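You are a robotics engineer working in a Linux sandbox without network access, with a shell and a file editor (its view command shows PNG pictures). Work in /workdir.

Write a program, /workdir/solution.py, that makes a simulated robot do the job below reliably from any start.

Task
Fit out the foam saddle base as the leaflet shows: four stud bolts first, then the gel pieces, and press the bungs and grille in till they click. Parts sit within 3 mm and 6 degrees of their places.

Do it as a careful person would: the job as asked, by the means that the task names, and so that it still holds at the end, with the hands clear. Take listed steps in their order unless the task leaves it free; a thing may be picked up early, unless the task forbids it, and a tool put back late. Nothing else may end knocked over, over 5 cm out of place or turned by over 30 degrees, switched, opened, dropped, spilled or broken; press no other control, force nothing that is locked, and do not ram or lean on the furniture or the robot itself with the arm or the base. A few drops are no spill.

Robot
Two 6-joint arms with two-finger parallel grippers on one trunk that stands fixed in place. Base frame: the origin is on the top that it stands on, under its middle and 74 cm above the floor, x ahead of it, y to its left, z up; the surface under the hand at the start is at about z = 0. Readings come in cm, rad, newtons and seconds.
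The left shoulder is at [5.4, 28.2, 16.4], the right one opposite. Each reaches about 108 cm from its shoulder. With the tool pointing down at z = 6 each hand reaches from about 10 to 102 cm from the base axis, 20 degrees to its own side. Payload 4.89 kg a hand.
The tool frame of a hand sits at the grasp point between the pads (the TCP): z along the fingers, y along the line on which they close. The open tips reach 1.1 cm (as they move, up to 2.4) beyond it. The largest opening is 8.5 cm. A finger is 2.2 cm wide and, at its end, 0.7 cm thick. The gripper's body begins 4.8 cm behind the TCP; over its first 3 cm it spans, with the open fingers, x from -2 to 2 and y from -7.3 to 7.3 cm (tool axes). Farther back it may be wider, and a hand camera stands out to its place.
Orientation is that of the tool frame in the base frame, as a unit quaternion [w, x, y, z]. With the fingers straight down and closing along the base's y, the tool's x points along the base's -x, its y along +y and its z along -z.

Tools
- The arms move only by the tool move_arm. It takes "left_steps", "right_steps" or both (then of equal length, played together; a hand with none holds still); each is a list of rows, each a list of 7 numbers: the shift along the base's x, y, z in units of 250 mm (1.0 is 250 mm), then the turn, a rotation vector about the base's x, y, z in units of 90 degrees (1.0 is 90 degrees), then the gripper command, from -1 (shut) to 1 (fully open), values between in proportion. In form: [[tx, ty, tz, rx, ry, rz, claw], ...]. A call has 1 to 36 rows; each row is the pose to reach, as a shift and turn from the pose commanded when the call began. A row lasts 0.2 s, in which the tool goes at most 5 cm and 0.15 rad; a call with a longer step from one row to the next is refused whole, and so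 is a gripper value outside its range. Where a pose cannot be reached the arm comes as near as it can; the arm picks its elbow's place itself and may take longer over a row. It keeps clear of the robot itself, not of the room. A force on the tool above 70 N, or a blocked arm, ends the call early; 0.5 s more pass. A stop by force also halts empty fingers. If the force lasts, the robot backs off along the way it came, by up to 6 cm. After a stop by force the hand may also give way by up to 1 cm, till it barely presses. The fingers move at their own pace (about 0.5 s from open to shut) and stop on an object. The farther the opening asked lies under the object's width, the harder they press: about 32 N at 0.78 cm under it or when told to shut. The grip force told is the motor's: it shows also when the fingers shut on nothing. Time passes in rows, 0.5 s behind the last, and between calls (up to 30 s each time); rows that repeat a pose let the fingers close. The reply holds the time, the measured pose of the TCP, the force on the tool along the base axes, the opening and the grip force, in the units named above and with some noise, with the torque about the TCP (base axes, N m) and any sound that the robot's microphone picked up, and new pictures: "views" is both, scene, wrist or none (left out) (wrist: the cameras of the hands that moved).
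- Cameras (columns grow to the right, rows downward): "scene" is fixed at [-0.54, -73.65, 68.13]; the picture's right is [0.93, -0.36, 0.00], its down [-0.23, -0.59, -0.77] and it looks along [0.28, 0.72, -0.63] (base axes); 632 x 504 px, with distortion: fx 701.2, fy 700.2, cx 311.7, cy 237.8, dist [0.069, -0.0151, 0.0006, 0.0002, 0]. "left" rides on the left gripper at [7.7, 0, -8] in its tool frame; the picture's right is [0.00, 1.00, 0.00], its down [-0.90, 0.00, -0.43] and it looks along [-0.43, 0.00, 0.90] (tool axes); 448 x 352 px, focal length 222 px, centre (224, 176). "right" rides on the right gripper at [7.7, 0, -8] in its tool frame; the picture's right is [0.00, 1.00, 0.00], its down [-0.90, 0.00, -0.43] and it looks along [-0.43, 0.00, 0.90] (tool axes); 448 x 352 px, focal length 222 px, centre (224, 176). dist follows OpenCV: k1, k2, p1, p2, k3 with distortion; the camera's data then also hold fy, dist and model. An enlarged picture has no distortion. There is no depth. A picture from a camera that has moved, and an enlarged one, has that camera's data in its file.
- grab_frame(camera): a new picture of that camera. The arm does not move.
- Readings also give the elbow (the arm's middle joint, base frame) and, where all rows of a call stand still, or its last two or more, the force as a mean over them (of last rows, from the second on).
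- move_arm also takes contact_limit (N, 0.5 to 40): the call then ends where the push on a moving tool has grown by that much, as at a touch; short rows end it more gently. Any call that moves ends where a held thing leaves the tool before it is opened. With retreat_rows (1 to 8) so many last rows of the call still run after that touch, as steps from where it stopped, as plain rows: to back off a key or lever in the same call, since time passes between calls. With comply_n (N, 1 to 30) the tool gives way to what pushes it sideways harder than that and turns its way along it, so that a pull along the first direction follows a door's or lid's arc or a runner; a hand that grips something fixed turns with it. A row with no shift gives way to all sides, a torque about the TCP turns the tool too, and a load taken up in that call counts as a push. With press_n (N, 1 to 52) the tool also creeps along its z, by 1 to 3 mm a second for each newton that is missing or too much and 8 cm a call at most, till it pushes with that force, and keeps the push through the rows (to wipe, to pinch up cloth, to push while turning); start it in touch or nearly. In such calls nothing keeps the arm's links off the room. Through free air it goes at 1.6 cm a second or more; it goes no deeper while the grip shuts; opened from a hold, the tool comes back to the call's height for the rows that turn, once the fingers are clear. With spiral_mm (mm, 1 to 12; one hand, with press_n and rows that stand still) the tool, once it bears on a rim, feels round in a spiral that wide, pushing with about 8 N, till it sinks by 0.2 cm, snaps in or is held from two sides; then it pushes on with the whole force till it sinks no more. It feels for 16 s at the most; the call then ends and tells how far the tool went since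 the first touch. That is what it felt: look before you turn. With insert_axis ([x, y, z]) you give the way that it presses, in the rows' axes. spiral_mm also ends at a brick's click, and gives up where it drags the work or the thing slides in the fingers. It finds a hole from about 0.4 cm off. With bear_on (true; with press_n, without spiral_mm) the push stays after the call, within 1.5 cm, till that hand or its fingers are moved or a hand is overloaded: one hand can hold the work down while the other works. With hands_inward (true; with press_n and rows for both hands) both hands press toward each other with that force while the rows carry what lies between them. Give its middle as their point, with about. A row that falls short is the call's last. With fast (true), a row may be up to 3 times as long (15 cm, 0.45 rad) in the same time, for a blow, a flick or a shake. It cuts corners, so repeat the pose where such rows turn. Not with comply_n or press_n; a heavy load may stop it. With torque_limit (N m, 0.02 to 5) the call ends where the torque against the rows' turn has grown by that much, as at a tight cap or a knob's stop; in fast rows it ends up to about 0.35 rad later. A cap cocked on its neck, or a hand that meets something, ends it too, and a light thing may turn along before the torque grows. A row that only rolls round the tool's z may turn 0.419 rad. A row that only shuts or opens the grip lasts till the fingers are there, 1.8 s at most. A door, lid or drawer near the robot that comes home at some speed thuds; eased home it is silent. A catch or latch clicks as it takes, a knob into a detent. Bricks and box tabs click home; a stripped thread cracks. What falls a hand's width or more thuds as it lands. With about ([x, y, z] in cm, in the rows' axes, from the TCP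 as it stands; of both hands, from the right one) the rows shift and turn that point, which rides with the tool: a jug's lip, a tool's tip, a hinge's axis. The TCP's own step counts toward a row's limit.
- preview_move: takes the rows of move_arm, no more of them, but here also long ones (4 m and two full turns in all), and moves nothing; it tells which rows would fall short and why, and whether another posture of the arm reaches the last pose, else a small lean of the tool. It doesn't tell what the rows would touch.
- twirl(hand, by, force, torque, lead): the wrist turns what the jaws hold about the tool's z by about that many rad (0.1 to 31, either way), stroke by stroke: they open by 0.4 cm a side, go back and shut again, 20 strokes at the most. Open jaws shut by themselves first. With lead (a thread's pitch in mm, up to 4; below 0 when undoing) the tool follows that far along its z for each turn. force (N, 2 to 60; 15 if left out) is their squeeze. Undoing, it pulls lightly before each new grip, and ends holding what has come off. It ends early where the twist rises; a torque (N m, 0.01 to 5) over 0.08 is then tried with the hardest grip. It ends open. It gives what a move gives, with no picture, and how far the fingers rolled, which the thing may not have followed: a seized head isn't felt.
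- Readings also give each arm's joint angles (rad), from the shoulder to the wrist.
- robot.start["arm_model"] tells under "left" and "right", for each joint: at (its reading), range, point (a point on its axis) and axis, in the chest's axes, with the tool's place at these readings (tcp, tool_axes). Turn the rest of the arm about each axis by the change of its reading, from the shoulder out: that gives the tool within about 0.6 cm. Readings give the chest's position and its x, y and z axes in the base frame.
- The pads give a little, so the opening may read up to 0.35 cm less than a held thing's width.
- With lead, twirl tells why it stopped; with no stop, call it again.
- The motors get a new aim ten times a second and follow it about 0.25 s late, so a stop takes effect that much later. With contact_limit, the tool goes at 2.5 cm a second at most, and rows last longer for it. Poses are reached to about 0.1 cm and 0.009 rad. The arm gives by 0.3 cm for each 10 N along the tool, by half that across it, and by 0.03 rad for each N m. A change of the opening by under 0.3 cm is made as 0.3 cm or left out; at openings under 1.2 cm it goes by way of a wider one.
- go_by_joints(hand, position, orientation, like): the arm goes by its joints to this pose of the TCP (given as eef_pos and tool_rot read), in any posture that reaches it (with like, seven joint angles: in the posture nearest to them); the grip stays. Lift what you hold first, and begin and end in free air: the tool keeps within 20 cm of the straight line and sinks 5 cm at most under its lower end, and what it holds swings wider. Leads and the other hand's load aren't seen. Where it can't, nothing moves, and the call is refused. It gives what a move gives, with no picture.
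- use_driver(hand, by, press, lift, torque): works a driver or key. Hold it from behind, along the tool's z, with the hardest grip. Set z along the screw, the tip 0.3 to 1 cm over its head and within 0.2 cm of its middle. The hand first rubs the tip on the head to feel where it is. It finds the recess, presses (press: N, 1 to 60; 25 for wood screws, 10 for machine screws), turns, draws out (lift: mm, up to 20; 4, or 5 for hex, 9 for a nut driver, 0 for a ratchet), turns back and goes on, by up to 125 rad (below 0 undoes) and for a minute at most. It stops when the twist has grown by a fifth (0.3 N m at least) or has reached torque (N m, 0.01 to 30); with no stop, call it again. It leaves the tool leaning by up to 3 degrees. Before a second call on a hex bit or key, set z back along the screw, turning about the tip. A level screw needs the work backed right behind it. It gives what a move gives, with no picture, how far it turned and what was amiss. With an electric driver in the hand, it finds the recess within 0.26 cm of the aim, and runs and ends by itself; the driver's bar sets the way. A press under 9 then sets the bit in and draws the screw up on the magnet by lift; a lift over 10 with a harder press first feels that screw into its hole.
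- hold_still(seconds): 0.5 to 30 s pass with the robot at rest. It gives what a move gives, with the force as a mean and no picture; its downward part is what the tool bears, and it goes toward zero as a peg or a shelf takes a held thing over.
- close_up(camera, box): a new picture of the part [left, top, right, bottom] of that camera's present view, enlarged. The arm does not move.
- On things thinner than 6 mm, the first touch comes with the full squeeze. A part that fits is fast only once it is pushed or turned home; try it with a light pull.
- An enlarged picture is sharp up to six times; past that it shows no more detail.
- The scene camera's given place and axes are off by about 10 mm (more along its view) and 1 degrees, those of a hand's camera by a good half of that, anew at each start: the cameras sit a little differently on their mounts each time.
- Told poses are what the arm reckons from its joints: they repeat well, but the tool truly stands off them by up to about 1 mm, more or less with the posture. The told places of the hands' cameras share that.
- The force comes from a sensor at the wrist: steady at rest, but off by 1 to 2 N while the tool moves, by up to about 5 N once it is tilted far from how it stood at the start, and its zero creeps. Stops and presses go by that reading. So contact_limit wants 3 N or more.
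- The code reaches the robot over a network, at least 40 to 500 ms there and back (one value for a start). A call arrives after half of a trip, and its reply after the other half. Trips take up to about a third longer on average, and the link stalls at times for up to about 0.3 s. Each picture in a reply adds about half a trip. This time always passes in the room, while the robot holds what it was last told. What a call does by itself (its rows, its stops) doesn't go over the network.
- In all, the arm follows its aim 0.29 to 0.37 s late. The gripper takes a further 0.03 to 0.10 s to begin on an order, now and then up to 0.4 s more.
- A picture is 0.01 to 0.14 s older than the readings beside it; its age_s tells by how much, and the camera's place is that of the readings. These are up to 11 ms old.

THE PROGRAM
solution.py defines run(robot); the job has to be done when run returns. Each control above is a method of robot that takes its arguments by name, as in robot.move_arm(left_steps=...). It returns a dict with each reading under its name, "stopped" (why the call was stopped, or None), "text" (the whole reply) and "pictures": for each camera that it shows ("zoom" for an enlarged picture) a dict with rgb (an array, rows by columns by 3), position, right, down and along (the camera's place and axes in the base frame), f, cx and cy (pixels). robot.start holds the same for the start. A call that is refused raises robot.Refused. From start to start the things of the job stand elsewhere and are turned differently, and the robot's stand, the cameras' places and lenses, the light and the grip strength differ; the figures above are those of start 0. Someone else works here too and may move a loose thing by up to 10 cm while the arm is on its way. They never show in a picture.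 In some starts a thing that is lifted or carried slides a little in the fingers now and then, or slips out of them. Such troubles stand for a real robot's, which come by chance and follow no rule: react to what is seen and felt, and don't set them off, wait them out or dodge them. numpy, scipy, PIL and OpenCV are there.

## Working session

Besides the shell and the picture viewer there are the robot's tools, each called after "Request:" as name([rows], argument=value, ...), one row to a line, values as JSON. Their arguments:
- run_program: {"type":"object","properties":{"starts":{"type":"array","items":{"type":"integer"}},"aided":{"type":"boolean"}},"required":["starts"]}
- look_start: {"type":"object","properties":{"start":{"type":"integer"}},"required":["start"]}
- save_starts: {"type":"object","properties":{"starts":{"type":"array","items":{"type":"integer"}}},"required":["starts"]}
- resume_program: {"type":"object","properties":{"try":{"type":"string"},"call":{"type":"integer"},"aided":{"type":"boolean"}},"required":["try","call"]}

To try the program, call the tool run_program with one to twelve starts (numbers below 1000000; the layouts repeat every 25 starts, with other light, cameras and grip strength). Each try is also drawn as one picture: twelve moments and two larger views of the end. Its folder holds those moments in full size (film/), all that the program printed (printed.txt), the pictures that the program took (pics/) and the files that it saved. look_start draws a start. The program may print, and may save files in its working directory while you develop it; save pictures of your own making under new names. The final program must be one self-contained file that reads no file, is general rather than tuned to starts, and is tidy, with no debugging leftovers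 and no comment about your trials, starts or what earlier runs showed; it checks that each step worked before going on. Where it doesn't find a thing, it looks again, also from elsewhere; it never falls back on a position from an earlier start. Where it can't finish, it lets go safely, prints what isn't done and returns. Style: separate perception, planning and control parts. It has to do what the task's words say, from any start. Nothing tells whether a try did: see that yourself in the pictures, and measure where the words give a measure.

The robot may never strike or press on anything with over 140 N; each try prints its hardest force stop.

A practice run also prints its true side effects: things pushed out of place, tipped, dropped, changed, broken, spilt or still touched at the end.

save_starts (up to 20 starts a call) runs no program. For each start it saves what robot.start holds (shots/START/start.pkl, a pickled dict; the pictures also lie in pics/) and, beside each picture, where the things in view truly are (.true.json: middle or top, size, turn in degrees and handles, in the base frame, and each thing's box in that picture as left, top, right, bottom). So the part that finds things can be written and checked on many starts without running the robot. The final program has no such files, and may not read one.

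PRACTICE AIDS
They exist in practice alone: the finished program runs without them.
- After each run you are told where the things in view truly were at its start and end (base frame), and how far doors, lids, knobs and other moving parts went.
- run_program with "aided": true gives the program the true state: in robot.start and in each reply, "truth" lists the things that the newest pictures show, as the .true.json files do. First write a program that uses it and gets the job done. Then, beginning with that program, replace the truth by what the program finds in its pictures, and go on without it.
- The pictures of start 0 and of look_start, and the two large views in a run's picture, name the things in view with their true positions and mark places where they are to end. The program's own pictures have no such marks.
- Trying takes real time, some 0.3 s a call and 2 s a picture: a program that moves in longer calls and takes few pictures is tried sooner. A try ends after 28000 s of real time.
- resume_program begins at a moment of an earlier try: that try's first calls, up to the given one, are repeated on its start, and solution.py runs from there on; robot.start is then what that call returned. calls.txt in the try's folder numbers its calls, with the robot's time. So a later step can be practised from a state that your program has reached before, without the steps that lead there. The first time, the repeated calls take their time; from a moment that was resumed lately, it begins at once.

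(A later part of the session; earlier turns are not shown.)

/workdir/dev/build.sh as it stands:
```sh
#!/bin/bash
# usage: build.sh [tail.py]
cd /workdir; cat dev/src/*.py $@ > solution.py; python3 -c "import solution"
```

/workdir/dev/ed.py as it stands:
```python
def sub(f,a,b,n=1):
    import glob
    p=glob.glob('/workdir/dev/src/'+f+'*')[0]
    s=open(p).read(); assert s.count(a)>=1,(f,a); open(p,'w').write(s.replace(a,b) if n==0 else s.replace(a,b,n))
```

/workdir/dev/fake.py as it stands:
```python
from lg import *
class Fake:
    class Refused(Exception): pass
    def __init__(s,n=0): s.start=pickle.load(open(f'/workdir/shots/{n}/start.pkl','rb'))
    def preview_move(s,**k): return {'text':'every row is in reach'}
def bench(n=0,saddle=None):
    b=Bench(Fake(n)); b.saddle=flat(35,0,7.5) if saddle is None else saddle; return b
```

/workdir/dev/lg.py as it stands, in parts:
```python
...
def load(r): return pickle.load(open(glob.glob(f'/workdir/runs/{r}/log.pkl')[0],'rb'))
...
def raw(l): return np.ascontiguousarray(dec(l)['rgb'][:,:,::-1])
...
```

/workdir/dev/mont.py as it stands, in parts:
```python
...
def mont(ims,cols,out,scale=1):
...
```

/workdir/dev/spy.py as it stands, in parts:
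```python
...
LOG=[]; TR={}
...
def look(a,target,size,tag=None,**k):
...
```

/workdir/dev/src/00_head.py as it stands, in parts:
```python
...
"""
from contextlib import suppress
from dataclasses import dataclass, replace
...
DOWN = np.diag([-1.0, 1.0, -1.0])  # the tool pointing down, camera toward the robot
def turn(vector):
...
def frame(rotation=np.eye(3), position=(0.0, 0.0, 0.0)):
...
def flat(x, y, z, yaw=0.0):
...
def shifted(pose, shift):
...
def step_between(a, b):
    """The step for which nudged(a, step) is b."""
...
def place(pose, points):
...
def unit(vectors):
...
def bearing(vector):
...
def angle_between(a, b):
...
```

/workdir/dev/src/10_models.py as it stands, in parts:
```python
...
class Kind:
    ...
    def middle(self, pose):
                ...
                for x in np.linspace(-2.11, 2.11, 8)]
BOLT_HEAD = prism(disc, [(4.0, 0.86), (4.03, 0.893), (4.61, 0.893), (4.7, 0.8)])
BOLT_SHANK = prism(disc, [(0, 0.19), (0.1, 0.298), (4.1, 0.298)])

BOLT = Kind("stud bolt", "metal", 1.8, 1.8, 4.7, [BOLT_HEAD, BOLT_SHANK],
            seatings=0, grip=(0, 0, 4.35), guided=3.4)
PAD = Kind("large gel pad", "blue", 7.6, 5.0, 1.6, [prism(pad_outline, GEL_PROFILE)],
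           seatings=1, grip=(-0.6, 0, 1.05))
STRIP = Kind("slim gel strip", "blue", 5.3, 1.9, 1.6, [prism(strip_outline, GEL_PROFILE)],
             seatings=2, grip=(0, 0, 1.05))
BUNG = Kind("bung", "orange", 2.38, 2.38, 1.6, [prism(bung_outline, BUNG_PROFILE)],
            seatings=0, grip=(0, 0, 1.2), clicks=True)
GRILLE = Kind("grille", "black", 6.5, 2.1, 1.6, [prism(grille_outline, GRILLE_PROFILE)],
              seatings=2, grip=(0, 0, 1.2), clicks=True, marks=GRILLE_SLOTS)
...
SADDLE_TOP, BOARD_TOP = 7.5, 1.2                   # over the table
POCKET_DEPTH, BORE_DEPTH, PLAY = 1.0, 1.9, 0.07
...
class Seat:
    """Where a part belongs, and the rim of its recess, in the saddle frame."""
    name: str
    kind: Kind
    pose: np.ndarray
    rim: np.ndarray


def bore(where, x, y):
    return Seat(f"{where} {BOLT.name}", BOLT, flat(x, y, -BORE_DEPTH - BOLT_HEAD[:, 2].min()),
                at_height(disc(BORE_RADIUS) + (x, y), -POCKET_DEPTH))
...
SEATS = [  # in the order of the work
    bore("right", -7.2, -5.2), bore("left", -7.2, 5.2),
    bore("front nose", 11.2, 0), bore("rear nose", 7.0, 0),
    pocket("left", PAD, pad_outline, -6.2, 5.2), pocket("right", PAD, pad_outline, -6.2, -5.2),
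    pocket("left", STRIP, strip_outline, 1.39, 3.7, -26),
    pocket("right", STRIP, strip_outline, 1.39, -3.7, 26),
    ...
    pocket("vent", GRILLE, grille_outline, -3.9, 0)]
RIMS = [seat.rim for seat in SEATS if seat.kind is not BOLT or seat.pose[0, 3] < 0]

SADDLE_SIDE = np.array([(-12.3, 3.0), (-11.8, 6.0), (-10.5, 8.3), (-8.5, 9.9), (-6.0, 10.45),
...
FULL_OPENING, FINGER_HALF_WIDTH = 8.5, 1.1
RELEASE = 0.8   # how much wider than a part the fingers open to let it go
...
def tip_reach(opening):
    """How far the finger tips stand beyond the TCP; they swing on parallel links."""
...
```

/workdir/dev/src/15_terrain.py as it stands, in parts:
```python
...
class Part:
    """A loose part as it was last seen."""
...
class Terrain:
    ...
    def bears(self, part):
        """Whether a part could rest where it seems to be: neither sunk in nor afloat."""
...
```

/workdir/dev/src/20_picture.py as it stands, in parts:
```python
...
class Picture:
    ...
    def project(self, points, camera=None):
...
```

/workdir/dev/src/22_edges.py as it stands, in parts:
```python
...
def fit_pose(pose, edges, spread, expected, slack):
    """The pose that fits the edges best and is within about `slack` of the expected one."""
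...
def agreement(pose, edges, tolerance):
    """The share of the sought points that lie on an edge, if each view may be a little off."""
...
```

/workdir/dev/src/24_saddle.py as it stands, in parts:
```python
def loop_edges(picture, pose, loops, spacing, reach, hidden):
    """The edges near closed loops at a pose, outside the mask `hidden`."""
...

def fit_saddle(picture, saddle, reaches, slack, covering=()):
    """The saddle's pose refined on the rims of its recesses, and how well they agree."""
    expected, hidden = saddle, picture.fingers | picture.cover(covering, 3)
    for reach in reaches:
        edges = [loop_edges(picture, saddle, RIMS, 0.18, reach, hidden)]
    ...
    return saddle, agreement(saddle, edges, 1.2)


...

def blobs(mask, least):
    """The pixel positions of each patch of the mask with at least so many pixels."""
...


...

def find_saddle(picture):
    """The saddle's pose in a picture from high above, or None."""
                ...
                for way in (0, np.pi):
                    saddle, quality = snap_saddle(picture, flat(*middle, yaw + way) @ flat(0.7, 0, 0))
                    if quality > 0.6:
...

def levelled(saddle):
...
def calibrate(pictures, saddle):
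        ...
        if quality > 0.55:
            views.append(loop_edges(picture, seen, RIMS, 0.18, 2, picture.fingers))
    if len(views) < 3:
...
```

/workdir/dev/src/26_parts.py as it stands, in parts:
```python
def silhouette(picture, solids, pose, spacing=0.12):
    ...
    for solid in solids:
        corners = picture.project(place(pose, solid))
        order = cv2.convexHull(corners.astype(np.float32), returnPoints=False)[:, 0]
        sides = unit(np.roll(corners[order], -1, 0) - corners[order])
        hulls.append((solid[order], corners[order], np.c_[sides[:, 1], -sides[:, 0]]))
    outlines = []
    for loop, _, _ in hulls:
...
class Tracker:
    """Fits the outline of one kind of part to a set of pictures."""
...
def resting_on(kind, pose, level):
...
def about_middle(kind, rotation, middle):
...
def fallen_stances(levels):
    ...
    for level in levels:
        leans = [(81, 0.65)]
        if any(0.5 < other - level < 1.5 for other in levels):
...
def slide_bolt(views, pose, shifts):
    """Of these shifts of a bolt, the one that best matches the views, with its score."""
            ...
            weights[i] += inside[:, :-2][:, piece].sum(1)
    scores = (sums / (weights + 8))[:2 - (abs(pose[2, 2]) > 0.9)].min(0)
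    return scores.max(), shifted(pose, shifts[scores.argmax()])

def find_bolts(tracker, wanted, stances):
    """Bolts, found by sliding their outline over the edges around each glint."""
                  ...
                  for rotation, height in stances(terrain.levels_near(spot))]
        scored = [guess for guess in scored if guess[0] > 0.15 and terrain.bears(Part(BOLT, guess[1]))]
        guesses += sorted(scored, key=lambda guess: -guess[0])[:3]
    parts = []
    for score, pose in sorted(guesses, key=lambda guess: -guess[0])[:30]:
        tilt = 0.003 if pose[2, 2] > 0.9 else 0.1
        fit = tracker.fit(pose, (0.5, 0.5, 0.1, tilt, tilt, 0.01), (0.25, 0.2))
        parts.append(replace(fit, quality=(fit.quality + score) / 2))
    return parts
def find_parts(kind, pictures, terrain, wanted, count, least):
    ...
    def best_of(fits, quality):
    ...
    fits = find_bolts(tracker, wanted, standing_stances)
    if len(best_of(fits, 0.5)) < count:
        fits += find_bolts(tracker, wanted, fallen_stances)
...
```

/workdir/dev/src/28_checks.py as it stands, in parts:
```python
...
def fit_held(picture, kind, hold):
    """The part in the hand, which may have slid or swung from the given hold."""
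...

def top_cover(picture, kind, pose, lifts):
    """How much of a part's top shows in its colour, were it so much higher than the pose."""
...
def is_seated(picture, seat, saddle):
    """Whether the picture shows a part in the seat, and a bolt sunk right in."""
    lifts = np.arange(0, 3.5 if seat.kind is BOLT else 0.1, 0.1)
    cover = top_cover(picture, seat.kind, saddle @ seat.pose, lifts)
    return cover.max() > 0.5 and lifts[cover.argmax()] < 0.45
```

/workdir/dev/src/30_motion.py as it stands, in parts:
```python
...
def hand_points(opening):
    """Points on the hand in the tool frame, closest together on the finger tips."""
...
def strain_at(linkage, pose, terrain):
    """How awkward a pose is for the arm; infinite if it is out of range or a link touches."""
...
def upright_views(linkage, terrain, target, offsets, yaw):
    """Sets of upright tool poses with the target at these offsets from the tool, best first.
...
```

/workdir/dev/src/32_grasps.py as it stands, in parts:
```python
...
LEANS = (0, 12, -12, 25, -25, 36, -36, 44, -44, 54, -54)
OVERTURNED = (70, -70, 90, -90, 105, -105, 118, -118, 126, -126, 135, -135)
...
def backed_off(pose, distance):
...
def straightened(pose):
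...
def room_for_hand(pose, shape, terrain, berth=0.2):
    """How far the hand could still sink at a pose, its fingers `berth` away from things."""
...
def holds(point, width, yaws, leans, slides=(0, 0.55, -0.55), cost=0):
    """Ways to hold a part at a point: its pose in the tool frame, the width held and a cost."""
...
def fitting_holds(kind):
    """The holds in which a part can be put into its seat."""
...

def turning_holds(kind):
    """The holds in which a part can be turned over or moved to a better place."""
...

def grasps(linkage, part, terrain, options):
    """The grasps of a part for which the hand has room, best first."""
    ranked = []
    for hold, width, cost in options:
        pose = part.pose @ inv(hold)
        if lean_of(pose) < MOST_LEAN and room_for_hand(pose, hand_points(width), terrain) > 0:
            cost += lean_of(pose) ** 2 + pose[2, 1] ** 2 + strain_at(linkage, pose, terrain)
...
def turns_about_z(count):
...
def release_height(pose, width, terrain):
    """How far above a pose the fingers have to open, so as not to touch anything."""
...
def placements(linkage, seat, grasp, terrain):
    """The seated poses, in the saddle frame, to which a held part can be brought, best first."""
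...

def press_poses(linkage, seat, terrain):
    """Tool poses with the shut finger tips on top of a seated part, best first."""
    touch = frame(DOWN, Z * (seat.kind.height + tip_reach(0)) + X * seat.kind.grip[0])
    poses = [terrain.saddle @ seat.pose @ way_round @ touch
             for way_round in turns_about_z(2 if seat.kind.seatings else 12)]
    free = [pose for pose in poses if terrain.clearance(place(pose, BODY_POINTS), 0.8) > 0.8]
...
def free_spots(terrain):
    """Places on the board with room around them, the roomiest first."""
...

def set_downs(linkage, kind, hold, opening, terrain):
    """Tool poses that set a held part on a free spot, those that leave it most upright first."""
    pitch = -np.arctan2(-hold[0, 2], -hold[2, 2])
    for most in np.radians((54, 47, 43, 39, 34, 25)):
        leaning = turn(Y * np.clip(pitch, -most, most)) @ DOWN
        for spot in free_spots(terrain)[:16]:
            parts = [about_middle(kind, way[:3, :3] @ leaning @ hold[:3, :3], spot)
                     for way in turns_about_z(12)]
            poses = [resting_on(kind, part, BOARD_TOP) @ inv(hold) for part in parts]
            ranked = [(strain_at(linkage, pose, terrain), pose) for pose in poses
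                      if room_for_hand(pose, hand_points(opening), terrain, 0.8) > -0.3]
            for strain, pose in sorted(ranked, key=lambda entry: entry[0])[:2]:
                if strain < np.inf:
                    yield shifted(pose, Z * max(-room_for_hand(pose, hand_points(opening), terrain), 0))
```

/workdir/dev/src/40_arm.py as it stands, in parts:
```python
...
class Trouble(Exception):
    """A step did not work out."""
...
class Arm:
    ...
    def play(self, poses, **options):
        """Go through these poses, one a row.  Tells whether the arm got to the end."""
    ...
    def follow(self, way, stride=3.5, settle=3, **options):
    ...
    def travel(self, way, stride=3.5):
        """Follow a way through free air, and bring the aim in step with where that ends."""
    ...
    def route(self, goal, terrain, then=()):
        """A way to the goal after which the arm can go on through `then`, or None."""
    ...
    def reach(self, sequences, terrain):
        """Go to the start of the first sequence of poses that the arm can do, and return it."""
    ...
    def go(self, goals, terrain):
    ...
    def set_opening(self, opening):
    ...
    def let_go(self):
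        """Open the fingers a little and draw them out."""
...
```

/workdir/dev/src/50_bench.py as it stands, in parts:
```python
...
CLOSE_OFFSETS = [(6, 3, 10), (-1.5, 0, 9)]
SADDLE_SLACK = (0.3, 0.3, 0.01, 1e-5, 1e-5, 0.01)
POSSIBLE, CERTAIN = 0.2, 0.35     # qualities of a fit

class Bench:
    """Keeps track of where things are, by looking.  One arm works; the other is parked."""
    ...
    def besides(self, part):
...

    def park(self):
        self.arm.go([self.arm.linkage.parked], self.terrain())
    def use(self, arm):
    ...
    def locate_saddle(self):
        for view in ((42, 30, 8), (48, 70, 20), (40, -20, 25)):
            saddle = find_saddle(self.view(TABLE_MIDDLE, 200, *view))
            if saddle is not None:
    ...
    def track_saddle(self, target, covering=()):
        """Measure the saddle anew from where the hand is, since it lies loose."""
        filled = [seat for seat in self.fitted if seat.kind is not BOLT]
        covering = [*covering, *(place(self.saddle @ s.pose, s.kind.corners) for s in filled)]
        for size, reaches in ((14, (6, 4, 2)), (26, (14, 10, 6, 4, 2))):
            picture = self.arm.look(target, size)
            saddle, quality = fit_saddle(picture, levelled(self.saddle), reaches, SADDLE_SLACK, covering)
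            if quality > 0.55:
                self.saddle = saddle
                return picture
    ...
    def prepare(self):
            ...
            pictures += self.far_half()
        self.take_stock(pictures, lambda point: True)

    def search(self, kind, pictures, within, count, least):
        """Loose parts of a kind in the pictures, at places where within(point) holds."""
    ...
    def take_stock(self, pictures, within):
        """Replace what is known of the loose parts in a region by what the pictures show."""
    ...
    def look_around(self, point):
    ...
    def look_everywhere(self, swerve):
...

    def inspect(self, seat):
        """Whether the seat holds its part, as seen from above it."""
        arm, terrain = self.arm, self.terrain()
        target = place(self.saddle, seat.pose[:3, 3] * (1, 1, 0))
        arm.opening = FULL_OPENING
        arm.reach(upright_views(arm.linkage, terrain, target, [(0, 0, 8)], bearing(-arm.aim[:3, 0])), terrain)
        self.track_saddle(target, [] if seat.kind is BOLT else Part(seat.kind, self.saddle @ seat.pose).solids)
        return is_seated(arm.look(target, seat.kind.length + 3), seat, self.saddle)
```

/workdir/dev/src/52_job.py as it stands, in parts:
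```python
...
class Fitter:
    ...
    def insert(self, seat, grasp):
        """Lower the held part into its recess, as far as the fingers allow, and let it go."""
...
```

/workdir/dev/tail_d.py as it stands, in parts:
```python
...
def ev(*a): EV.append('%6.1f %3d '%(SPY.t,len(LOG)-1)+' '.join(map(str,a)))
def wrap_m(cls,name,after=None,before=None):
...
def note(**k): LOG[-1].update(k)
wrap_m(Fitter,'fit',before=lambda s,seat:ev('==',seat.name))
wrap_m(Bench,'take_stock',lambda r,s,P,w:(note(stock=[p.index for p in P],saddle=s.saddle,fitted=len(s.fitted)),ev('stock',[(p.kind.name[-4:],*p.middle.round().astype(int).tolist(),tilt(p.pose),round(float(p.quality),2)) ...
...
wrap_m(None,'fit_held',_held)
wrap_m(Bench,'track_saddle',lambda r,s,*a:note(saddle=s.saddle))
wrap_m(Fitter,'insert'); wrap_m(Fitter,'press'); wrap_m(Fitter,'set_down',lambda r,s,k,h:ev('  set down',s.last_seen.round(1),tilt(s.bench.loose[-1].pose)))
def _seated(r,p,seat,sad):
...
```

View /tmp/a.png

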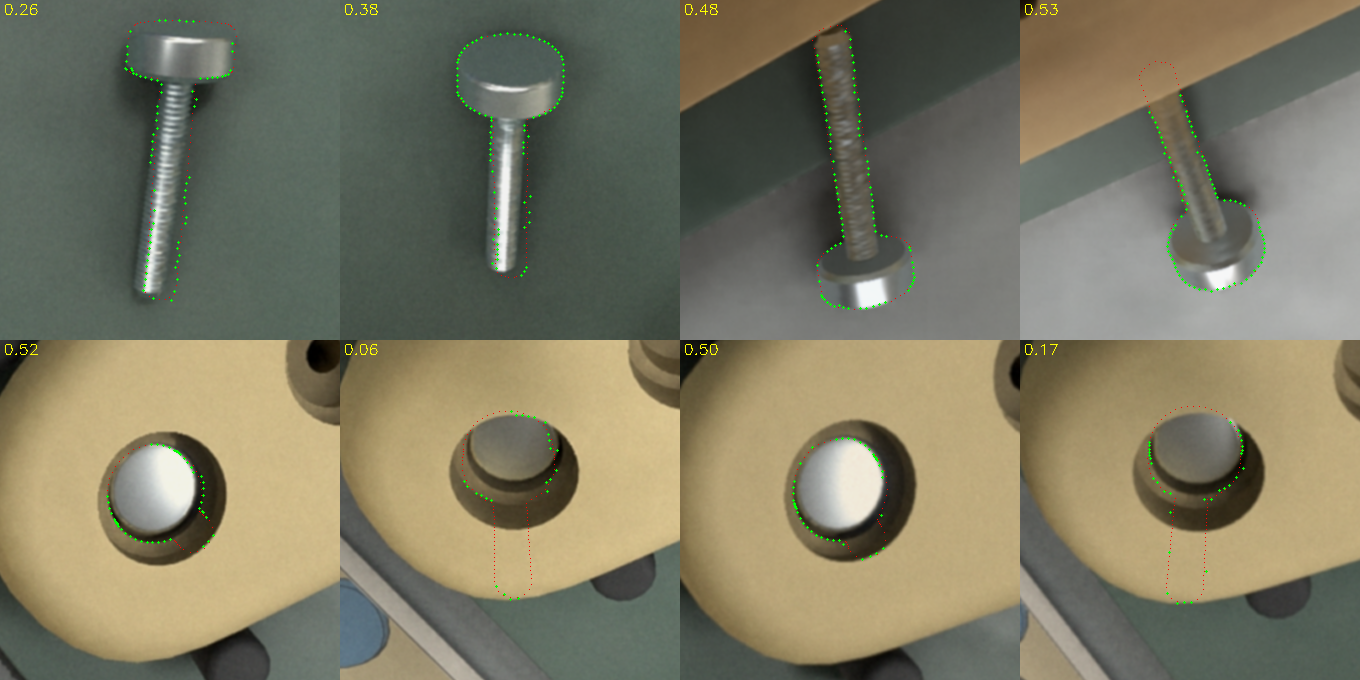

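```bash
cd /workdir && python3 - <<'E'
import sys,re; sys.path.insert(0,'/workdir/dev')
from ed import sub
sub('26','''def find_bolts(tracker''','''def swivel_bolt(views, pose):
    """The best match, with its score, among small turns and shifts of a bolt."""
    shifts = np.array(list(product(np.linspace(-0.15, 0.15, 7), np.linspace(-0.15, 0.15, 7), (-0.1, 0, 0.1))))
    angles = [0] if pose[2, 2] > 0.9 else np.linspace(-0.08, 0.08, 5)
    turned = [about_middle(BOLT, pose[:3, :3] @ turn((a, b, 0)), BOLT.middle(pose))
              for a, b in product(angles, repeat=2)]
    return max((slide_bolt(views, each, shifts) for each in turned), key=lambda match: match[0])


def find_bolts(tracker''')
sub('26','''        scored = [guess for guess in scored if guess[0] > 0.15 and terrain.bears(Part(BOLT, guess[1]))]
''','''        scored = [(score, pose, near) for score, pose in scored
                  if score > 0.1 and terrain.bears(Part(BOLT, pose))]
''')
sub('26','''    for score, pose in sorted(guesses, key=lambda guess: -guess[0])[:30]:
        tilt = 0.003 if pose[2, 2] > 0.9 else 0.1
        fit = tracker.fit(pose, (0.5, 0.5, 0.1, tilt, tilt, 0.01), (0.25, 0.2))
''','''    for _, pose, near in sorted(guesses, key=lambda guess: -guess[0])[:25]:
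        score, pose = swivel_bolt(near, pose)
        tilt = 0.003 if abs(pose[2, 2]) > 0.9 else 0.03
        fit = tracker.fit(pose, (0.5, 0.5, 0.1, tilt, tilt, 0.01))
''')
sub('26','best_of(fits, 0.5)','best_of(fits, 0.45)')
sub('26','''    scores = (sums / (weights + 8))[:2 - (abs(pose[2, 2]) > 0.9)].min(0)''','''    scores = (sums / (weights + 8))[:2 - standing].min(0)''')
sub('28','''    lifts = np.arange(0, 3.5 if seat.kind is BOLT else 0.1, 0.1)
    cover = top_cover(picture, seat.kind, saddle @ seat.pose, lifts)
    return cover.max() > 0.5 and lifts[cover.argmax()] < 0.45
''','''    lifts = np.arange(0, 3.5, 0.1)
    cover = top_cover(picture, seat.kind, saddle @ seat.pose, lifts)
    if seat.kind is BOLT:
        return cover.max() > 0.35 and lifts[cover.argmax()] < 0.45
    return cover[lifts < POCKET_DEPTH].max() > 0.75
''')
s=open('dev/src/32_grasps.py').read()
i=s.index('def turning_holds'); j=s.index('def grasps')
s=s[:i]+'''def turning_holds(kind, leans=LEANS + OVERTURNED):
    """The holds in which a part can be turned over or moved to a better place."""
    yaws = (90, 270) if kind.seatings else range(0, 360, 30)
    if kind is BOLT:
        return chain(holds(kind.grip, kind.width, yaws, leans),
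                     holds(Z * kind.height / 2, SHANK_WIDTH, yaws, leans, cost=5))
    return holds(Z * kind.height / 2, kind.length, yaws, leans)


'''+s[j:]
i=s.index('def set_downs')
s=s[:i]+'''def set_downs(linkage, kind, hold, opening, terrain):
    """Tool poses that set a held part on a free spot: upright if the hand can, else on its side.

    The part may be let go at a slant from which it drops the right way.
    """
    shape, pitch = hand_points(opening), np.arctan2(hold[0, 2], -hold[2, 2])
    rests = [(0, 2), (BOLT_REST_TILT, 15)] if kind is BOLT else [(0, 70 if kind is PAD else 35), (90, 10)]
    for (tilt, slant), most in product(np.radians(rests), np.radians((54, 47, 43, 39, 34, 25))):
        wanted = pitch - np.copysign(tilt, pitch)
        lean = np.clip(wanted, -most, most)
        if abs(lean - wanted) > slant:
            continue
        for spot, way in product(free_spots(terrain)[:16], turns_about_z(12)):
            held, rested = (
                resting_on(kind, about_middle(kind, way[:3, :3] @ turn(Y * angle) @ DOWN @ hold[:3, :3], spot),
                           BOARD_TOP) for angle in (lean, wanted))
            pose = held @ inv(hold)
            room = room_for_hand(pose, shape, terrain, 0.8)
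            again = fitting_holds(kind) if kind is BOLT or not tilt else turning_holds(kind, LEANS)
            if (room > -0.3 and strain_at(linkage, pose, terrain) < 0.5
                    and next(grasps(linkage, Part(kind, rested), terrain, again), None)):
                yield shifted(pose, Z * max(-room, 0))


'''
open('dev/src/32_grasps.py','w').write(s)
sub('32','''    ranked = []
    for hold, width, cost in options:
        pose = part.pose @ inv(hold)
''','''    ranked, uphill = [], 0 if part.kind.seatings else bearing(part.pose[2])
    for hold, width, cost in options:
        pose = part.pose @ flat(0, 0, 0, uphill) @ inv(hold)
''')
sub('10','BOLT_HEAD = ','SHANK_WIDTH, BOLT_REST_TILT = 0.596, 81   # the latter in degrees, when it lies\nBOLT_HEAD = ')
sub('10','(0.1, 0.298), (4.1, 0.298)','(0.1, SHANK_WIDTH / 2), (4.1, SHANK_WIDTH / 2)')
sub('26','[(81, 0.65)]','[(BOLT_REST_TILT, 0.65)]')
s=open('dev/src/50_bench.py').read()
i=s.index('    def inspect')
s=s[:i]+'''    def inspect(self, seat):
        """Whether a part lies in the seat, as seen from one of two sides."""
        arm, terrain, yaw = self.arm, self.terrain(), bearing(-self.arm.aim[:3, 0])
        target = place(self.saddle, seat.pose[:3, 3] * (1, 1, 0))
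        arm.opening = FULL_OPENING
        for swerve in (0, 1.5):
            arm.reach(upright_views(arm.linkage, terrain, target, [(2, 0, 9)], yaw + swerve), terrain)
            if is_seated(self.track_saddle(target), seat, self.saddle):
                return True
        return False


'''
i=s.index('        filled = [seat'); j=s.index('        for size, reaches')
s=s[:i]+s[j:]
open('dev/src/50_bench.py','w').write(s)
E
dev/build.sh; python3 dev/t6.py 016_start2:81 016_start13:60 016_start2:86 016_start2:98; cat > dev/t7.py <<'E'
from lg import *
# saddle tracking with the fitted parts in
ims=[]
for r in sys.argv[1:]:
    L=load(r); n=0
    for i,l in enumerate(L):
        if 'fitted' in l: n=l['fitted']
        if l['tag']=='track_saddle' and n==10 and len(ims)<4 and L[i-1]['tag']!='track_saddle' or (l['tag']=='track_saddle' and n==10 and len(ims)%2): ims.append(raw(l))
mont(ims[:4],2,'/tmp/a.png')
E
python3 dev/t7.py 016_start0 016_start3
```

```text
016_start2:81 0.6s ([27.8, -15.5, 1.8], 81) [(array([ 27.98, -15.5 ,   1.81]), 82, 0.43)]
016_start13:60 3.5s ([19.2, 23.5, 1.4], 105) [(array([19.29, 23.48,  1.48]), 103, 0.47), (array([19.39, 20.69,  1.49]), 87, 0.25), (array([20.88, 21.59,  2.44]), 0, 0.1)]
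016_start2:86 5.8s ([41.0, 4.7, 4.0], 0) [(array([40.72,  4.66,  7.66]), 36, 0.13)]
016_start2:98 4.7s ([41.0, 4.7, 4.0], 0) [(array([40.85,  4.55,  7.62]), 34, 0.17)]
```

View /tmp/a.png

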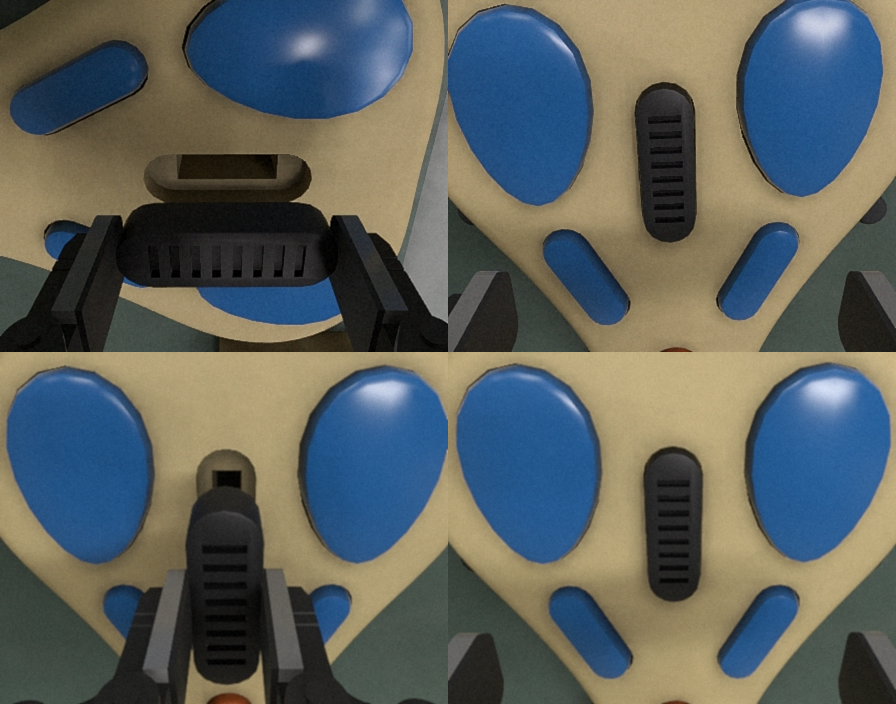

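```bash
cd /workdir && python3 - <<'E'
import sys,re; sys.path.insert(0,'/workdir/dev')
from ed import sub
s=open('dev/src/24_saddle.py').read()
i=s.index('def fit_saddle'); j=s.index('def blobs')
s=s[:i]+'''def hull_of(picture, pose, solid):
    """Those corners of a convex solid at a pose that make its outline, clockwise."""
    pixels = picture.project(place(pose, solid)).astype(np.float32)
    return solid[cv2.convexHull(pixels, returnPoints=False)[:, 0]]


def seat_loops(picture, saddle, fitted):
    """The outlines that the saddle shows: bare rims, and rims with a part standing out."""
    loops = []
    for seat in SEATS:
        if seat.kind is not BOLT:
            corners = place(seat.pose, seat.kind.corners)
            proud = corners[(corners[:, 2] > 0) & (seat in fitted)]
            loops.append(hull_of(picture, saddle, np.r_[seat.rim, proud])[::-1])
        elif any(pad.kind is PAD and pad.covers(seat) and pad not in fitted for pad in SEATS):
            loops.append(seat.rim)
    return loops


def fit_saddle(picture, saddle, loops, reaches, slack, covering=()):
    """The saddle's pose refined on these outlines, and how well they agree."""
    expected, hidden = saddle, picture.fingers | picture.cover(covering, 3)
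    for reach in reaches:
        edges = [loop_edges(picture, saddle, loops, 0.18, reach, hidden)]
        saddle = fit_pose(saddle, edges, reach / 4, expected, np.array(slack))
    return saddle, agreement(saddle, edges, 1.2)


def snap_saddle(picture, guess, fitted=()):
    """Fit the saddle from a guess that may be a cm or two off."""
    loops, slack = seat_loops(picture, guess, fitted), (2, 2, 0.5, 0.005, 0.005, 0.1)
    fits = [fit_saddle(picture, guess @ flat(x, y, 0), loops, (8, 6, 4, 3, 2), slack)
            for x, y in product((0, -0.9, 0.9), repeat=2)]
    return max(fits, key=lambda fit: fit[1])


def follow_saddle(picture, saddle, fitted, reaches, covering):
    """The saddle's pose after it has crept a little on its board, or None if it isn't there."""
    saddle, quality = fit_saddle(picture, levelled(saddle), seat_loops(picture, saddle, fitted),
                                 reaches, (0.3, 0.3, 0.01, 1e-5, 1e-5, 0.02), covering)
    bare = [seat.rim for seat in SEATS if seat.kind is not BOLT and seat not in fitted]
    if bare:    # fitted parts have some play, so the bare rims have the last word
        saddle, _ = fit_saddle(picture, saddle, bare, (3, 2), (0.05, 0.05, 1e-3, 1e-5, 1e-5, 1e-3), covering)
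    return saddle if quality > 0.45 else None


'''+s[j:]
open('dev/src/24_saddle.py','w').write(s)
sub('24','def find_saddle(picture):','def find_saddle(picture, fitted):')
sub('24','saddle, quality = snap_saddle(picture, flat(*middle, yaw + way) @ flat(0.7, 0, 0))','guess = flat(*middle, yaw + way) @ flat(0.7, 0, 0)\n                    saddle, quality = snap_saddle(picture, guess, fitted)')
sub('24','seen, RIMS, 0.18','seen, seat_loops(picture, seen, ()), 0.18')
sub('10','RIMS = [seat.rim for seat in SEATS if seat.kind is not BOLT or seat.pose[0, 3] < 0]\n','')
sub('10','''    rim: np.ndarray
''','''    rim: np.ndarray

    def covers(self, other):
        return other is not self and other.kind is BOLT and norm((self.pose - other.pose)[:2, 3]) < 2
''')
sub('26','''        corners = picture.project(place(pose, solid))
        order = cv2.convexHull(corners.astype(np.float32), returnPoints=False)[:, 0]
        sides = unit(np.roll(corners[order], -1, 0) - corners[order])
        hulls.append((solid[order], corners[order], np.c_[sides[:, 1], -sides[:, 0]]))
''','''        loop = hull_of(picture, pose, solid)
        corners = picture.project(place(pose, loop))
        sides = unit(np.roll(corners, -1, 0) - corners)
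        hulls.append((loop, corners, np.c_[sides[:, 1], -sides[:, 0]]))
''')
sub('50','SADDLE_SLACK = (0.3, 0.3, 0.01, 1e-5, 1e-5, 0.01)\n','')
sub('50','200, *view))','200, *view), self.fitted)')
sub('50','''            saddle, quality = fit_saddle(picture, levelled(self.saddle), reaches, SADDLE_SLACK, covering)
            if quality > 0.55:
''','''            saddle = follow_saddle(picture, self.saddle, self.fitted, reaches, covering)
            if saddle is not None:
''')
sub('50','(14, (6, 4, 2))','(14, (9, 6, 4, 2))')
sub('50','''            if is_seated(self.track_saddle(target), seat, self.saddle):''','''            unknown = np.vstack([place(self.saddle, seat.rim) + Z * lift for lift in (0, 1)])
            if is_seated(self.track_saddle(target, [unknown]), seat, self.saddle):''')
sub('50','POSSIBLE, CERTAIN = 0.2, 0.35','POSSIBLE, CERTAIN = 0.2, 0.33')
sub('50','''        self.take_stock(pictures, lambda point: True)

    def examine''','''        self.blanks = self.blanks[len(self.blanks) // 2 + 1:]
        self.take_stock(pictures, lambda point: True)

    def examine''')
E
cat > dev/src/52_job.py <<'E'
ATTEMPTS = 12
APPROACH, HOVER = 3.0, 3.0
TOUCH, PRESS_FORCES = 5, (10, 20, 32)
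PRESS_POINTS = [(0, 0), (0.3, 0), (-0.3, 0), (0, 0.3), (0, -0.3), (0, 0)]   # in lengths and widths
PECKS = [[(0, 0), (0, 0)],                                                  # along the tool's x and y
         [(0, 0), (0.11, 0), (-0.11, 0), (0, 0.08), (0, -0.08)],
         [(0, 0), (0.22, 0), (-0.22, 0), (0.1, 0.08), (-0.1, -0.08), (0.1, -0.08), (-0.1, 0.08)],
         [(0.34, 0), (-0.34, 0), (0, 0.2), (0, -0.2), (0.48, 0), (-0.48, 0)]]


class Fitter:
    """Brings a part into one seat."""

    def __init__(self, bench, seat):
        self.bench, self.seat, self.kind = bench, seat, seat.kind
        self.hold = None        # the pose of the held part in the tool frame
        self.last_seen = None   # where the part in work was last known to be
        self.setbacks = []      # the arm and the place of each attempt that failed

    @property
    def arm(self):
        return self.bench.arm

    def grasp_choices(self, arm, part):
        """Grasps that let the part be fitted; after them, those that let it be turned."""
        terrain = self.bench.terrain(self.bench.besides(part), arm)
        for grasp in islice(grasps(arm.linkage, part, terrain, fitting_holds(self.kind)), 40):
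            if placements(arm.linkage, self.seat, grasp, terrain):
                yield grasp
        for grasp in islice(grasps(arm.linkage, part, terrain, turning_holds(self.kind)), 40):
            if any(True for _ in set_downs(arm.linkage, self.kind, grasp.hold, grasp.width, terrain)):
                yield replace(grasp, cost=grasp.cost + 5, turning=True)

    def choose(self):
        """A part, the arm to take it with and a likely grasp; what lies on the saddle goes first."""
        choices = []
        for part, arm in product(self.bench.spares(self.kind), self.bench.arms):
            for grasp in islice(self.grasp_choices(arm, part), 1):
                setbacks = sum(1 + (other is arm) for other, at in self.setbacks if norm(at - part.middle) < 2)
                in_the_way = part.quality > CERTAIN and part.middle[2] > SADDLE_TOP - POCKET_DEPTH
                cost = (grasp.cost + setbacks + (arm is not self.arm) - 20 * in_the_way
                        + 10 * max(0.5 - part.quality, 0))
                choices.append((cost, part, arm, grasp))
        return min(choices, key=lambda choice: choice[0])[1:] if choices else None

    def pick(self, part):
        """Take the part up.  Returns the grasp in which it is held."""
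        arm, terrain = self.arm, self.bench.terrain()
        for grasp in self.grasp_choices(arm, part):
            before = backed_off(grasp.pose, APPROACH)
            way = arm.route(before, terrain, [grasp.pose, shifted(grasp.pose, Z * APPROACH)])
            if way:
                break
        else:
            raise Trouble(f"the {arm.name} hand cannot get at the part")
        arm.opening = grasp.opening
        arm.travel(way)
        if not still_there(arm.look(part.middle, self.kind.size + 3), part, self.bench.terrain([])):
            raise Trouble("the part is no longer where it was")
        if arm.follow([grasp.pose], 0.5, contact_limit=TOUCH):
            arm.set_opening(0)
        if abs(arm.width - grasp.width) > 0.3:
            arm.set_opening(grasp.opening)
            arm.travel([before], 1)
            raise Trouble("the fingers did not close on the part")
        self.bench.loose.remove(part)
        self.hold = shifted(grasp.hold, step_between(arm.pose, grasp.pose)[:3] * (1, 0, 1))
        arm.load = place(self.hold, self.kind.corners)
        arm.travel([shifted(arm.aim, Z * APPROACH)], 1)
        return replace(grasp, hold=self.hold)

    def measure_hold(self, grasp):
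        """See how the part sits in the fingers now."""
        picture = self.arm.look(self.kind.middle(self.arm.pose @ grasp.hold), self.kind.size + 2)
        part = fit_held(picture, self.kind, grasp.hold)
        if part.quality > POSSIBLE:
            self.hold = inv(picture.tool) @ part.pose
            self.arm.load = place(self.hold, self.kind.corners)

    def insert(self, grasp):
        """Lower the held part into its recess, as far as the fingers allow, and let it go."""
        arm, bench, terrain, depth = self.arm, self.bench, self.bench.terrain(), -self.seat.pose[2, 3]
        for goal in placements(arm.linkage, self.seat, grasp, terrain):
            home = bench.saddle @ goal @ inv(grasp.hold)
            above = shifted(home, Z * (depth + HOVER))
            way = arm.route(straightened(above), terrain, [above, shifted(home, Z * self.kind.guided)])
            if way:
                break
        else:
            raise Trouble(f"the {arm.name} hand cannot get at the seat")
        for offsets in PECKS:
            arm.travel(way)
            self.measure_hold(grasp)
            held = Part(self.kind, arm.pose @ self.hold)
            bench.track_saddle(place(bench.saddle @ goal, Z * depth), held.solids)
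            home = bench.saddle @ goal @ inv(self.hold)
            short = release_height(home, grasp.width, bench.terrain())
            if short > self.kind.guided + 0.15:
                raise Trouble("the part has slid too far in the fingers")
            if self.peck([shifted(home, above[:3, :3] @ (x, y, 0) * (1, 1, 0)) for x, y in offsets], short):
                return arm.let_go()
            way = [above, straightened(above)]
        raise Trouble("the part does not go in")

    def peck(self, homes, short):
        """Lower the tool toward each of these poses in turn, till the part enters its recess."""
        arm, height = self.arm, -self.seat.pose[2, 3]
        way = [shifted(homes[0], Z * (height + HOVER))]
        for home in homes:
            arm.travel(way + [shifted(home, Z * (height + 0.5))], 1)
            free = arm.follow([shifted(home, Z * short)], 0.2, contact_limit=TOUCH)
            height, way = arm.pose[2, 3] - home[2, 3], [shifted(arm.aim, Z * 0.4)]
            if free or height < self.kind.guided:
                return True
        return False

    def set_down(self, grasp):
        """Put the held part on the board, as nearly upright as the hand can turn it."""
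        arm, terrain = self.arm, self.bench.terrain()
        self.measure_hold(grasp)
        poses = set_downs(arm.linkage, self.kind, self.hold, grasp.width, terrain)
        _, pose = arm.reach(([shifted(pose, Z * APPROACH), pose] for pose in poses), terrain)
        arm.follow([pose], 0.3, contact_limit=TOUCH)
        arm.let_go()
        self.bench.loose.append(Part(self.kind, pose @ self.hold, 0))

    def bring(self, sighting, likely):
        """Take a part to the seat; or, if it lies badly or does not go in, set it down anew."""
        self.last_seen = sighting.middle
        grasp = self.pick(self.bench.examine(sighting, bearing(-straightened(likely.pose)[:3, 0])))
        try:
            if not grasp.turning:
                self.insert(grasp)
        finally:
            try:
                if self.arm.holding:
                    self.set_down(grasp)
            finally:
                self.last_seen = self.arm.pose[:3, 3]

    def press(self):
        """Push the part in with the shut fingers, till it clicks if it has a catch."""
        arm, terrain = self.arm, self.bench.terrain()
        arm.opening, is_down = 0, False
        for point in np.array(PRESS_POINTS) * (self.kind.length, self.kind.width):
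            poses = press_poses(arm.linkage, self.seat, point, terrain)
            above, home = arm.reach([[backed_off(pose, APPROACH), pose] for pose in poses], terrain)
            clicks = arm.clicks
            arm.follow([backed_off(home, -0.3)], 0.2, contact_limit=TOUCH)
            for force in PRESS_FORCES:
                arm.play([arm.aim] * 6, press_n=force)
                is_down = abs(arm.pose[2, 3] - home[2, 3]) < 0.2
                is_home = is_down and (arm.clicks > clicks or not self.kind.clicks)
                if is_home:
                    break
            arm.travel([above], 1.5)
            if is_home:
                break
        return is_down

    def attempt(self, number):
        """One go at the seat.  Tells whether it holds its part afterwards."""
        choice = self.choose()
        if choice:
            sighting, arm, likely = choice
            self.setbacks.append((arm, sighting.middle))
            with self.reporting():
                self.bench.use(arm)
                self.bring(sighting, likely)
        if self.bench.inspect(self.seat) and (self.kind is BOLT or self.press()):
            return True
        if choice:
            self.bench.look_around(self.last_seen)
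        else:
            self.bench.look_everywhere(swerve=(-40, 25, 0)[number % 3])
        return False

    @contextmanager
    def reporting(self):
        """Tell of a trouble and carry on, unless the hand is left with the part in it."""
        try:
            yield
        except Trouble as trouble:
            if self.arm.holding:
                raise
            print(f"{self.seat.name}: {trouble}; looking again")
            if isinstance(trouble, SaddleLost):
                self.bench.locate_saddle()

    def fit(self):
        for number in range(ATTEMPTS):
            with self.reporting():
                if self.attempt(number):
                    return self.bench.mark_fitted(self.seat)
        raise Trouble(f"the {self.seat.name} could not be fitted")


def run(robot):
    bench = Bench(robot)
    try:
        bench.prepare()
        for seat in SEATS:
            Fitter(bench, seat).fit()
    except (Trouble, robot.Refused) as trouble:
        print(f"Stopped: {trouble}")
    with suppress(Trouble, robot.Refused):
        bench.park()
    missing = [seat.name for seat in SEATS if seat not in bench.fitted]
    print("Not fitted: " + ", ".join(missing) if missing else "All parts are fitted.")
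E
python3 - <<'E'
import sys,re; sys.path.insert(0,'/workdir/dev')
from ed import sub
sub('00','import suppress','import contextmanager, suppress')
sub('28','def top_cover','''def still_there(picture, part, terrain):
    fit = Tracker(part.kind, [picture], terrain).fit(part.pose, (0.2, 0.2, 0.05, 0.01, 0.01, 0.02), (0.2,))
    return fit.quality > 0.2


def top_cover''')
sub('32','def set_downs(linkage, kind, hold, opening, terrain):','def set_downs(linkage, kind, hold, width, terrain):')
sub('32','shape, pitch = hand_points(opening),','shape, pitch = hand_points(width + RELEASE),')
sub('32','''def press_poses(linkage, seat, terrain):
    """Tool poses with the shut finger tips on top of a seated part, best first."""
    touch = frame(DOWN, Z * (seat.kind.height + tip_reach(0)) + X * seat.kind.grip[0])
    poses = [terrain.saddle @ seat.pose @ way_round @ touch
''','''def press_poses(linkage, seat, point, terrain):
    """Tool poses with the shut finger tips on a point of a seated part's top, best first."""
    top = terrain.saddle @ seat.pose @ flat(*point, seat.kind.height + tip_reach(0))
    poses = [top @ way_round @ frame(DOWN)
''')
sub('50','''    def park(self):''','''    def lies_in(self, part, seat):
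        return part.kind is seat.kind and norm(part.middle - part.kind.middle(self.saddle @ seat.pose)) < 0.35

    def spares(self, kind):
        return [part for part in self.loose
                if part.kind is kind and not any(self.lies_in(part, seat) for seat in SEATS)]

    def mark_fitted(self, seat):
        seated = Part(seat.kind, self.saddle @ seat.pose)
        self.loose = [part for part in self.loose if norm((part.middle - seated.middle)[:2]) > 1.5]
        self.fitted.append(seat)

    def park(self):''')
s=open('dev/tail_d.py').read()
s=s.replace("before=lambda s,seat:ev('==',seat.name)","before=lambda s:ev('==',s.seat.name)").replace("lambda r,s,k,h:ev('  set down',s.last_seen.round(1)","lambda r,s,g:ev('  set down',s.bench.loose[-1].middle.round(1)")
s=s.replace("wrap_m(Bench,'track_saddle',lambda r,s,*a:note(saddle=s.saddle))","wrap_m(Bench,'track_saddle',lambda r,s,*a:note(saddle=s.saddle,fitted=len(s.fitted)))\nwrap_m(None,'fit_saddle',lambda r,*a:LOG[-1].setdefault('sq',r[1]))")
open('dev/tail_d.py','w').write(s)
E
dev/build.sh dev/spy.py dev/tail_d.py; dev/build.sh; python3 - <<'E'
import sys; sys.path.insert(0,'/workdir/dev')
from fake import *
b=bench(); np.random.seed(0)
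for k,seat,rolls in((BOLT,0,(81,180)),(BOLT,2,(81,)),(PAD,4,(90,180)),(STRIP,6,(90,180)),(BUNG,8,(90,180)),(GRILLE,10,(90,180))):
  for roll in rolls:
    out=[]; t=time.time()
    for n in range(6):
        p=Part(k,resting_on(k,about_middle(k,turn(Z*n*1.05)@turn(X*np.radians(roll)),np.array([np.random.uniform(24,46),np.random.uniform(-27,-15),0])),1.2)); b.loose=[p]; b.fitted=SEATS[:seat]
        c=Fitter(b,SEATS[seat]).choose()
        if not c: out.append('NONE'); continue
        g=c[2]; s='%s%.1f'%(c[1].name[0],g.cost)
        if g.turning: q=next(set_downs(c[1].linkage,k,g.hold,g.width,b.terrain([],c[1]))); s+='>%d'%np.degrees(angle_between((q@g.hold)[:3,2],Z))
        out.append(s)
    print(k.name,roll,*out,'%.1fs'%((time.time()-t)/6))
E
```

```text
stud bolt 81 r2.2 r1.7 r1.9 r8.0>81 r2.1 l1.8 0.6s
stud bolt 180 r19.7>93 r19.7>93 r19.7>93 r19.7>93 r19.7>93 r19.7>93 2.2s
stud bolt 81 l7.3>0 r1.7 r1.7 r7.3>0 r7.7>0 l7.4>0 1.5s
large gel pad 90 r7.1>0 r8.1>27 r6.7>0 r6.7>0 r7.4>9 l8.2>27 0.7s
large gel pad 180 r18.5>90 r18.5>90 l18.5>90 r18.5>90 r17.0>90 r18.5>90 0.4s
slim gel strip 90 l8.4>90 r7.5>29 r7.0>11 r7.0>11 r7.8>11 l7.1>11 1.0s
slim gel strip 180 r16.4>90 r18.3>90 r17.3>90 r17.3>90 r17.1>90 NONE 0.4s
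bung 90 r7.4>11 r7.2>18 r9.8>27 r8.1>22 r10.2>90 l8.2>22 1.3s
bung 180 r16.4>90 r16.4>90 r16.4>90 r16.5>90 r16.4>90 r16.4>90 0.8s
grille 90 l7.5>20 r7.0>11 r7.5>20 r7.0>11 r7.5>18 l7.1>11 0.9s
grille 180 r16.4>90 r18.8>92 r19.0>92 r18.5>92 r17.0>90 r18.5>92 0.5s
```

```bash
cd /workdir && ls && ls dev dev/src && wc -l dev/src/*
```

```text
dev
pics
runs
shots
solution.py
start0
view
dev:
build.sh
cal.pkl
ed.py
ev.sh
fake.py
fit1.py
fit2.py
fit3.py
geo.py
lg.py
lib0.py
mont.py
shape.py
spy.py
src
survey.py
t2.py
t3.py
t4.py
t5.py
t6.py
t7.py
t_cal.py
t_sv.py
tail_a.py
tail_b.py
tail_c.py
tail_d.py
x1.npy

dev/src:
00_head.py
10_models.py
15_terrain.py
20_picture.py
22_edges.py
24_saddle.py
26_parts.py
28_checks.py
30_motion.py
32_grasps.py
40_arm.py
50_bench.py
52_job.py
  125 dev/src/00_head.py
  158 dev/src/10_models.py
  111 dev/src/15_terrain.py
   68 dev/src/20_picture.py
  110 dev/src/22_edges.py
  128 dev/src/24_saddle.py
  224 dev/src/26_parts.py
   51 dev/src/28_checks.py
  148 dev/src/30_motion.py
  143 dev/src/32_grasps.py
  124 dev/src/40_arm.py
  177 dev/src/50_bench.py
  209 dev/src/52_job.py
 1776 total
```

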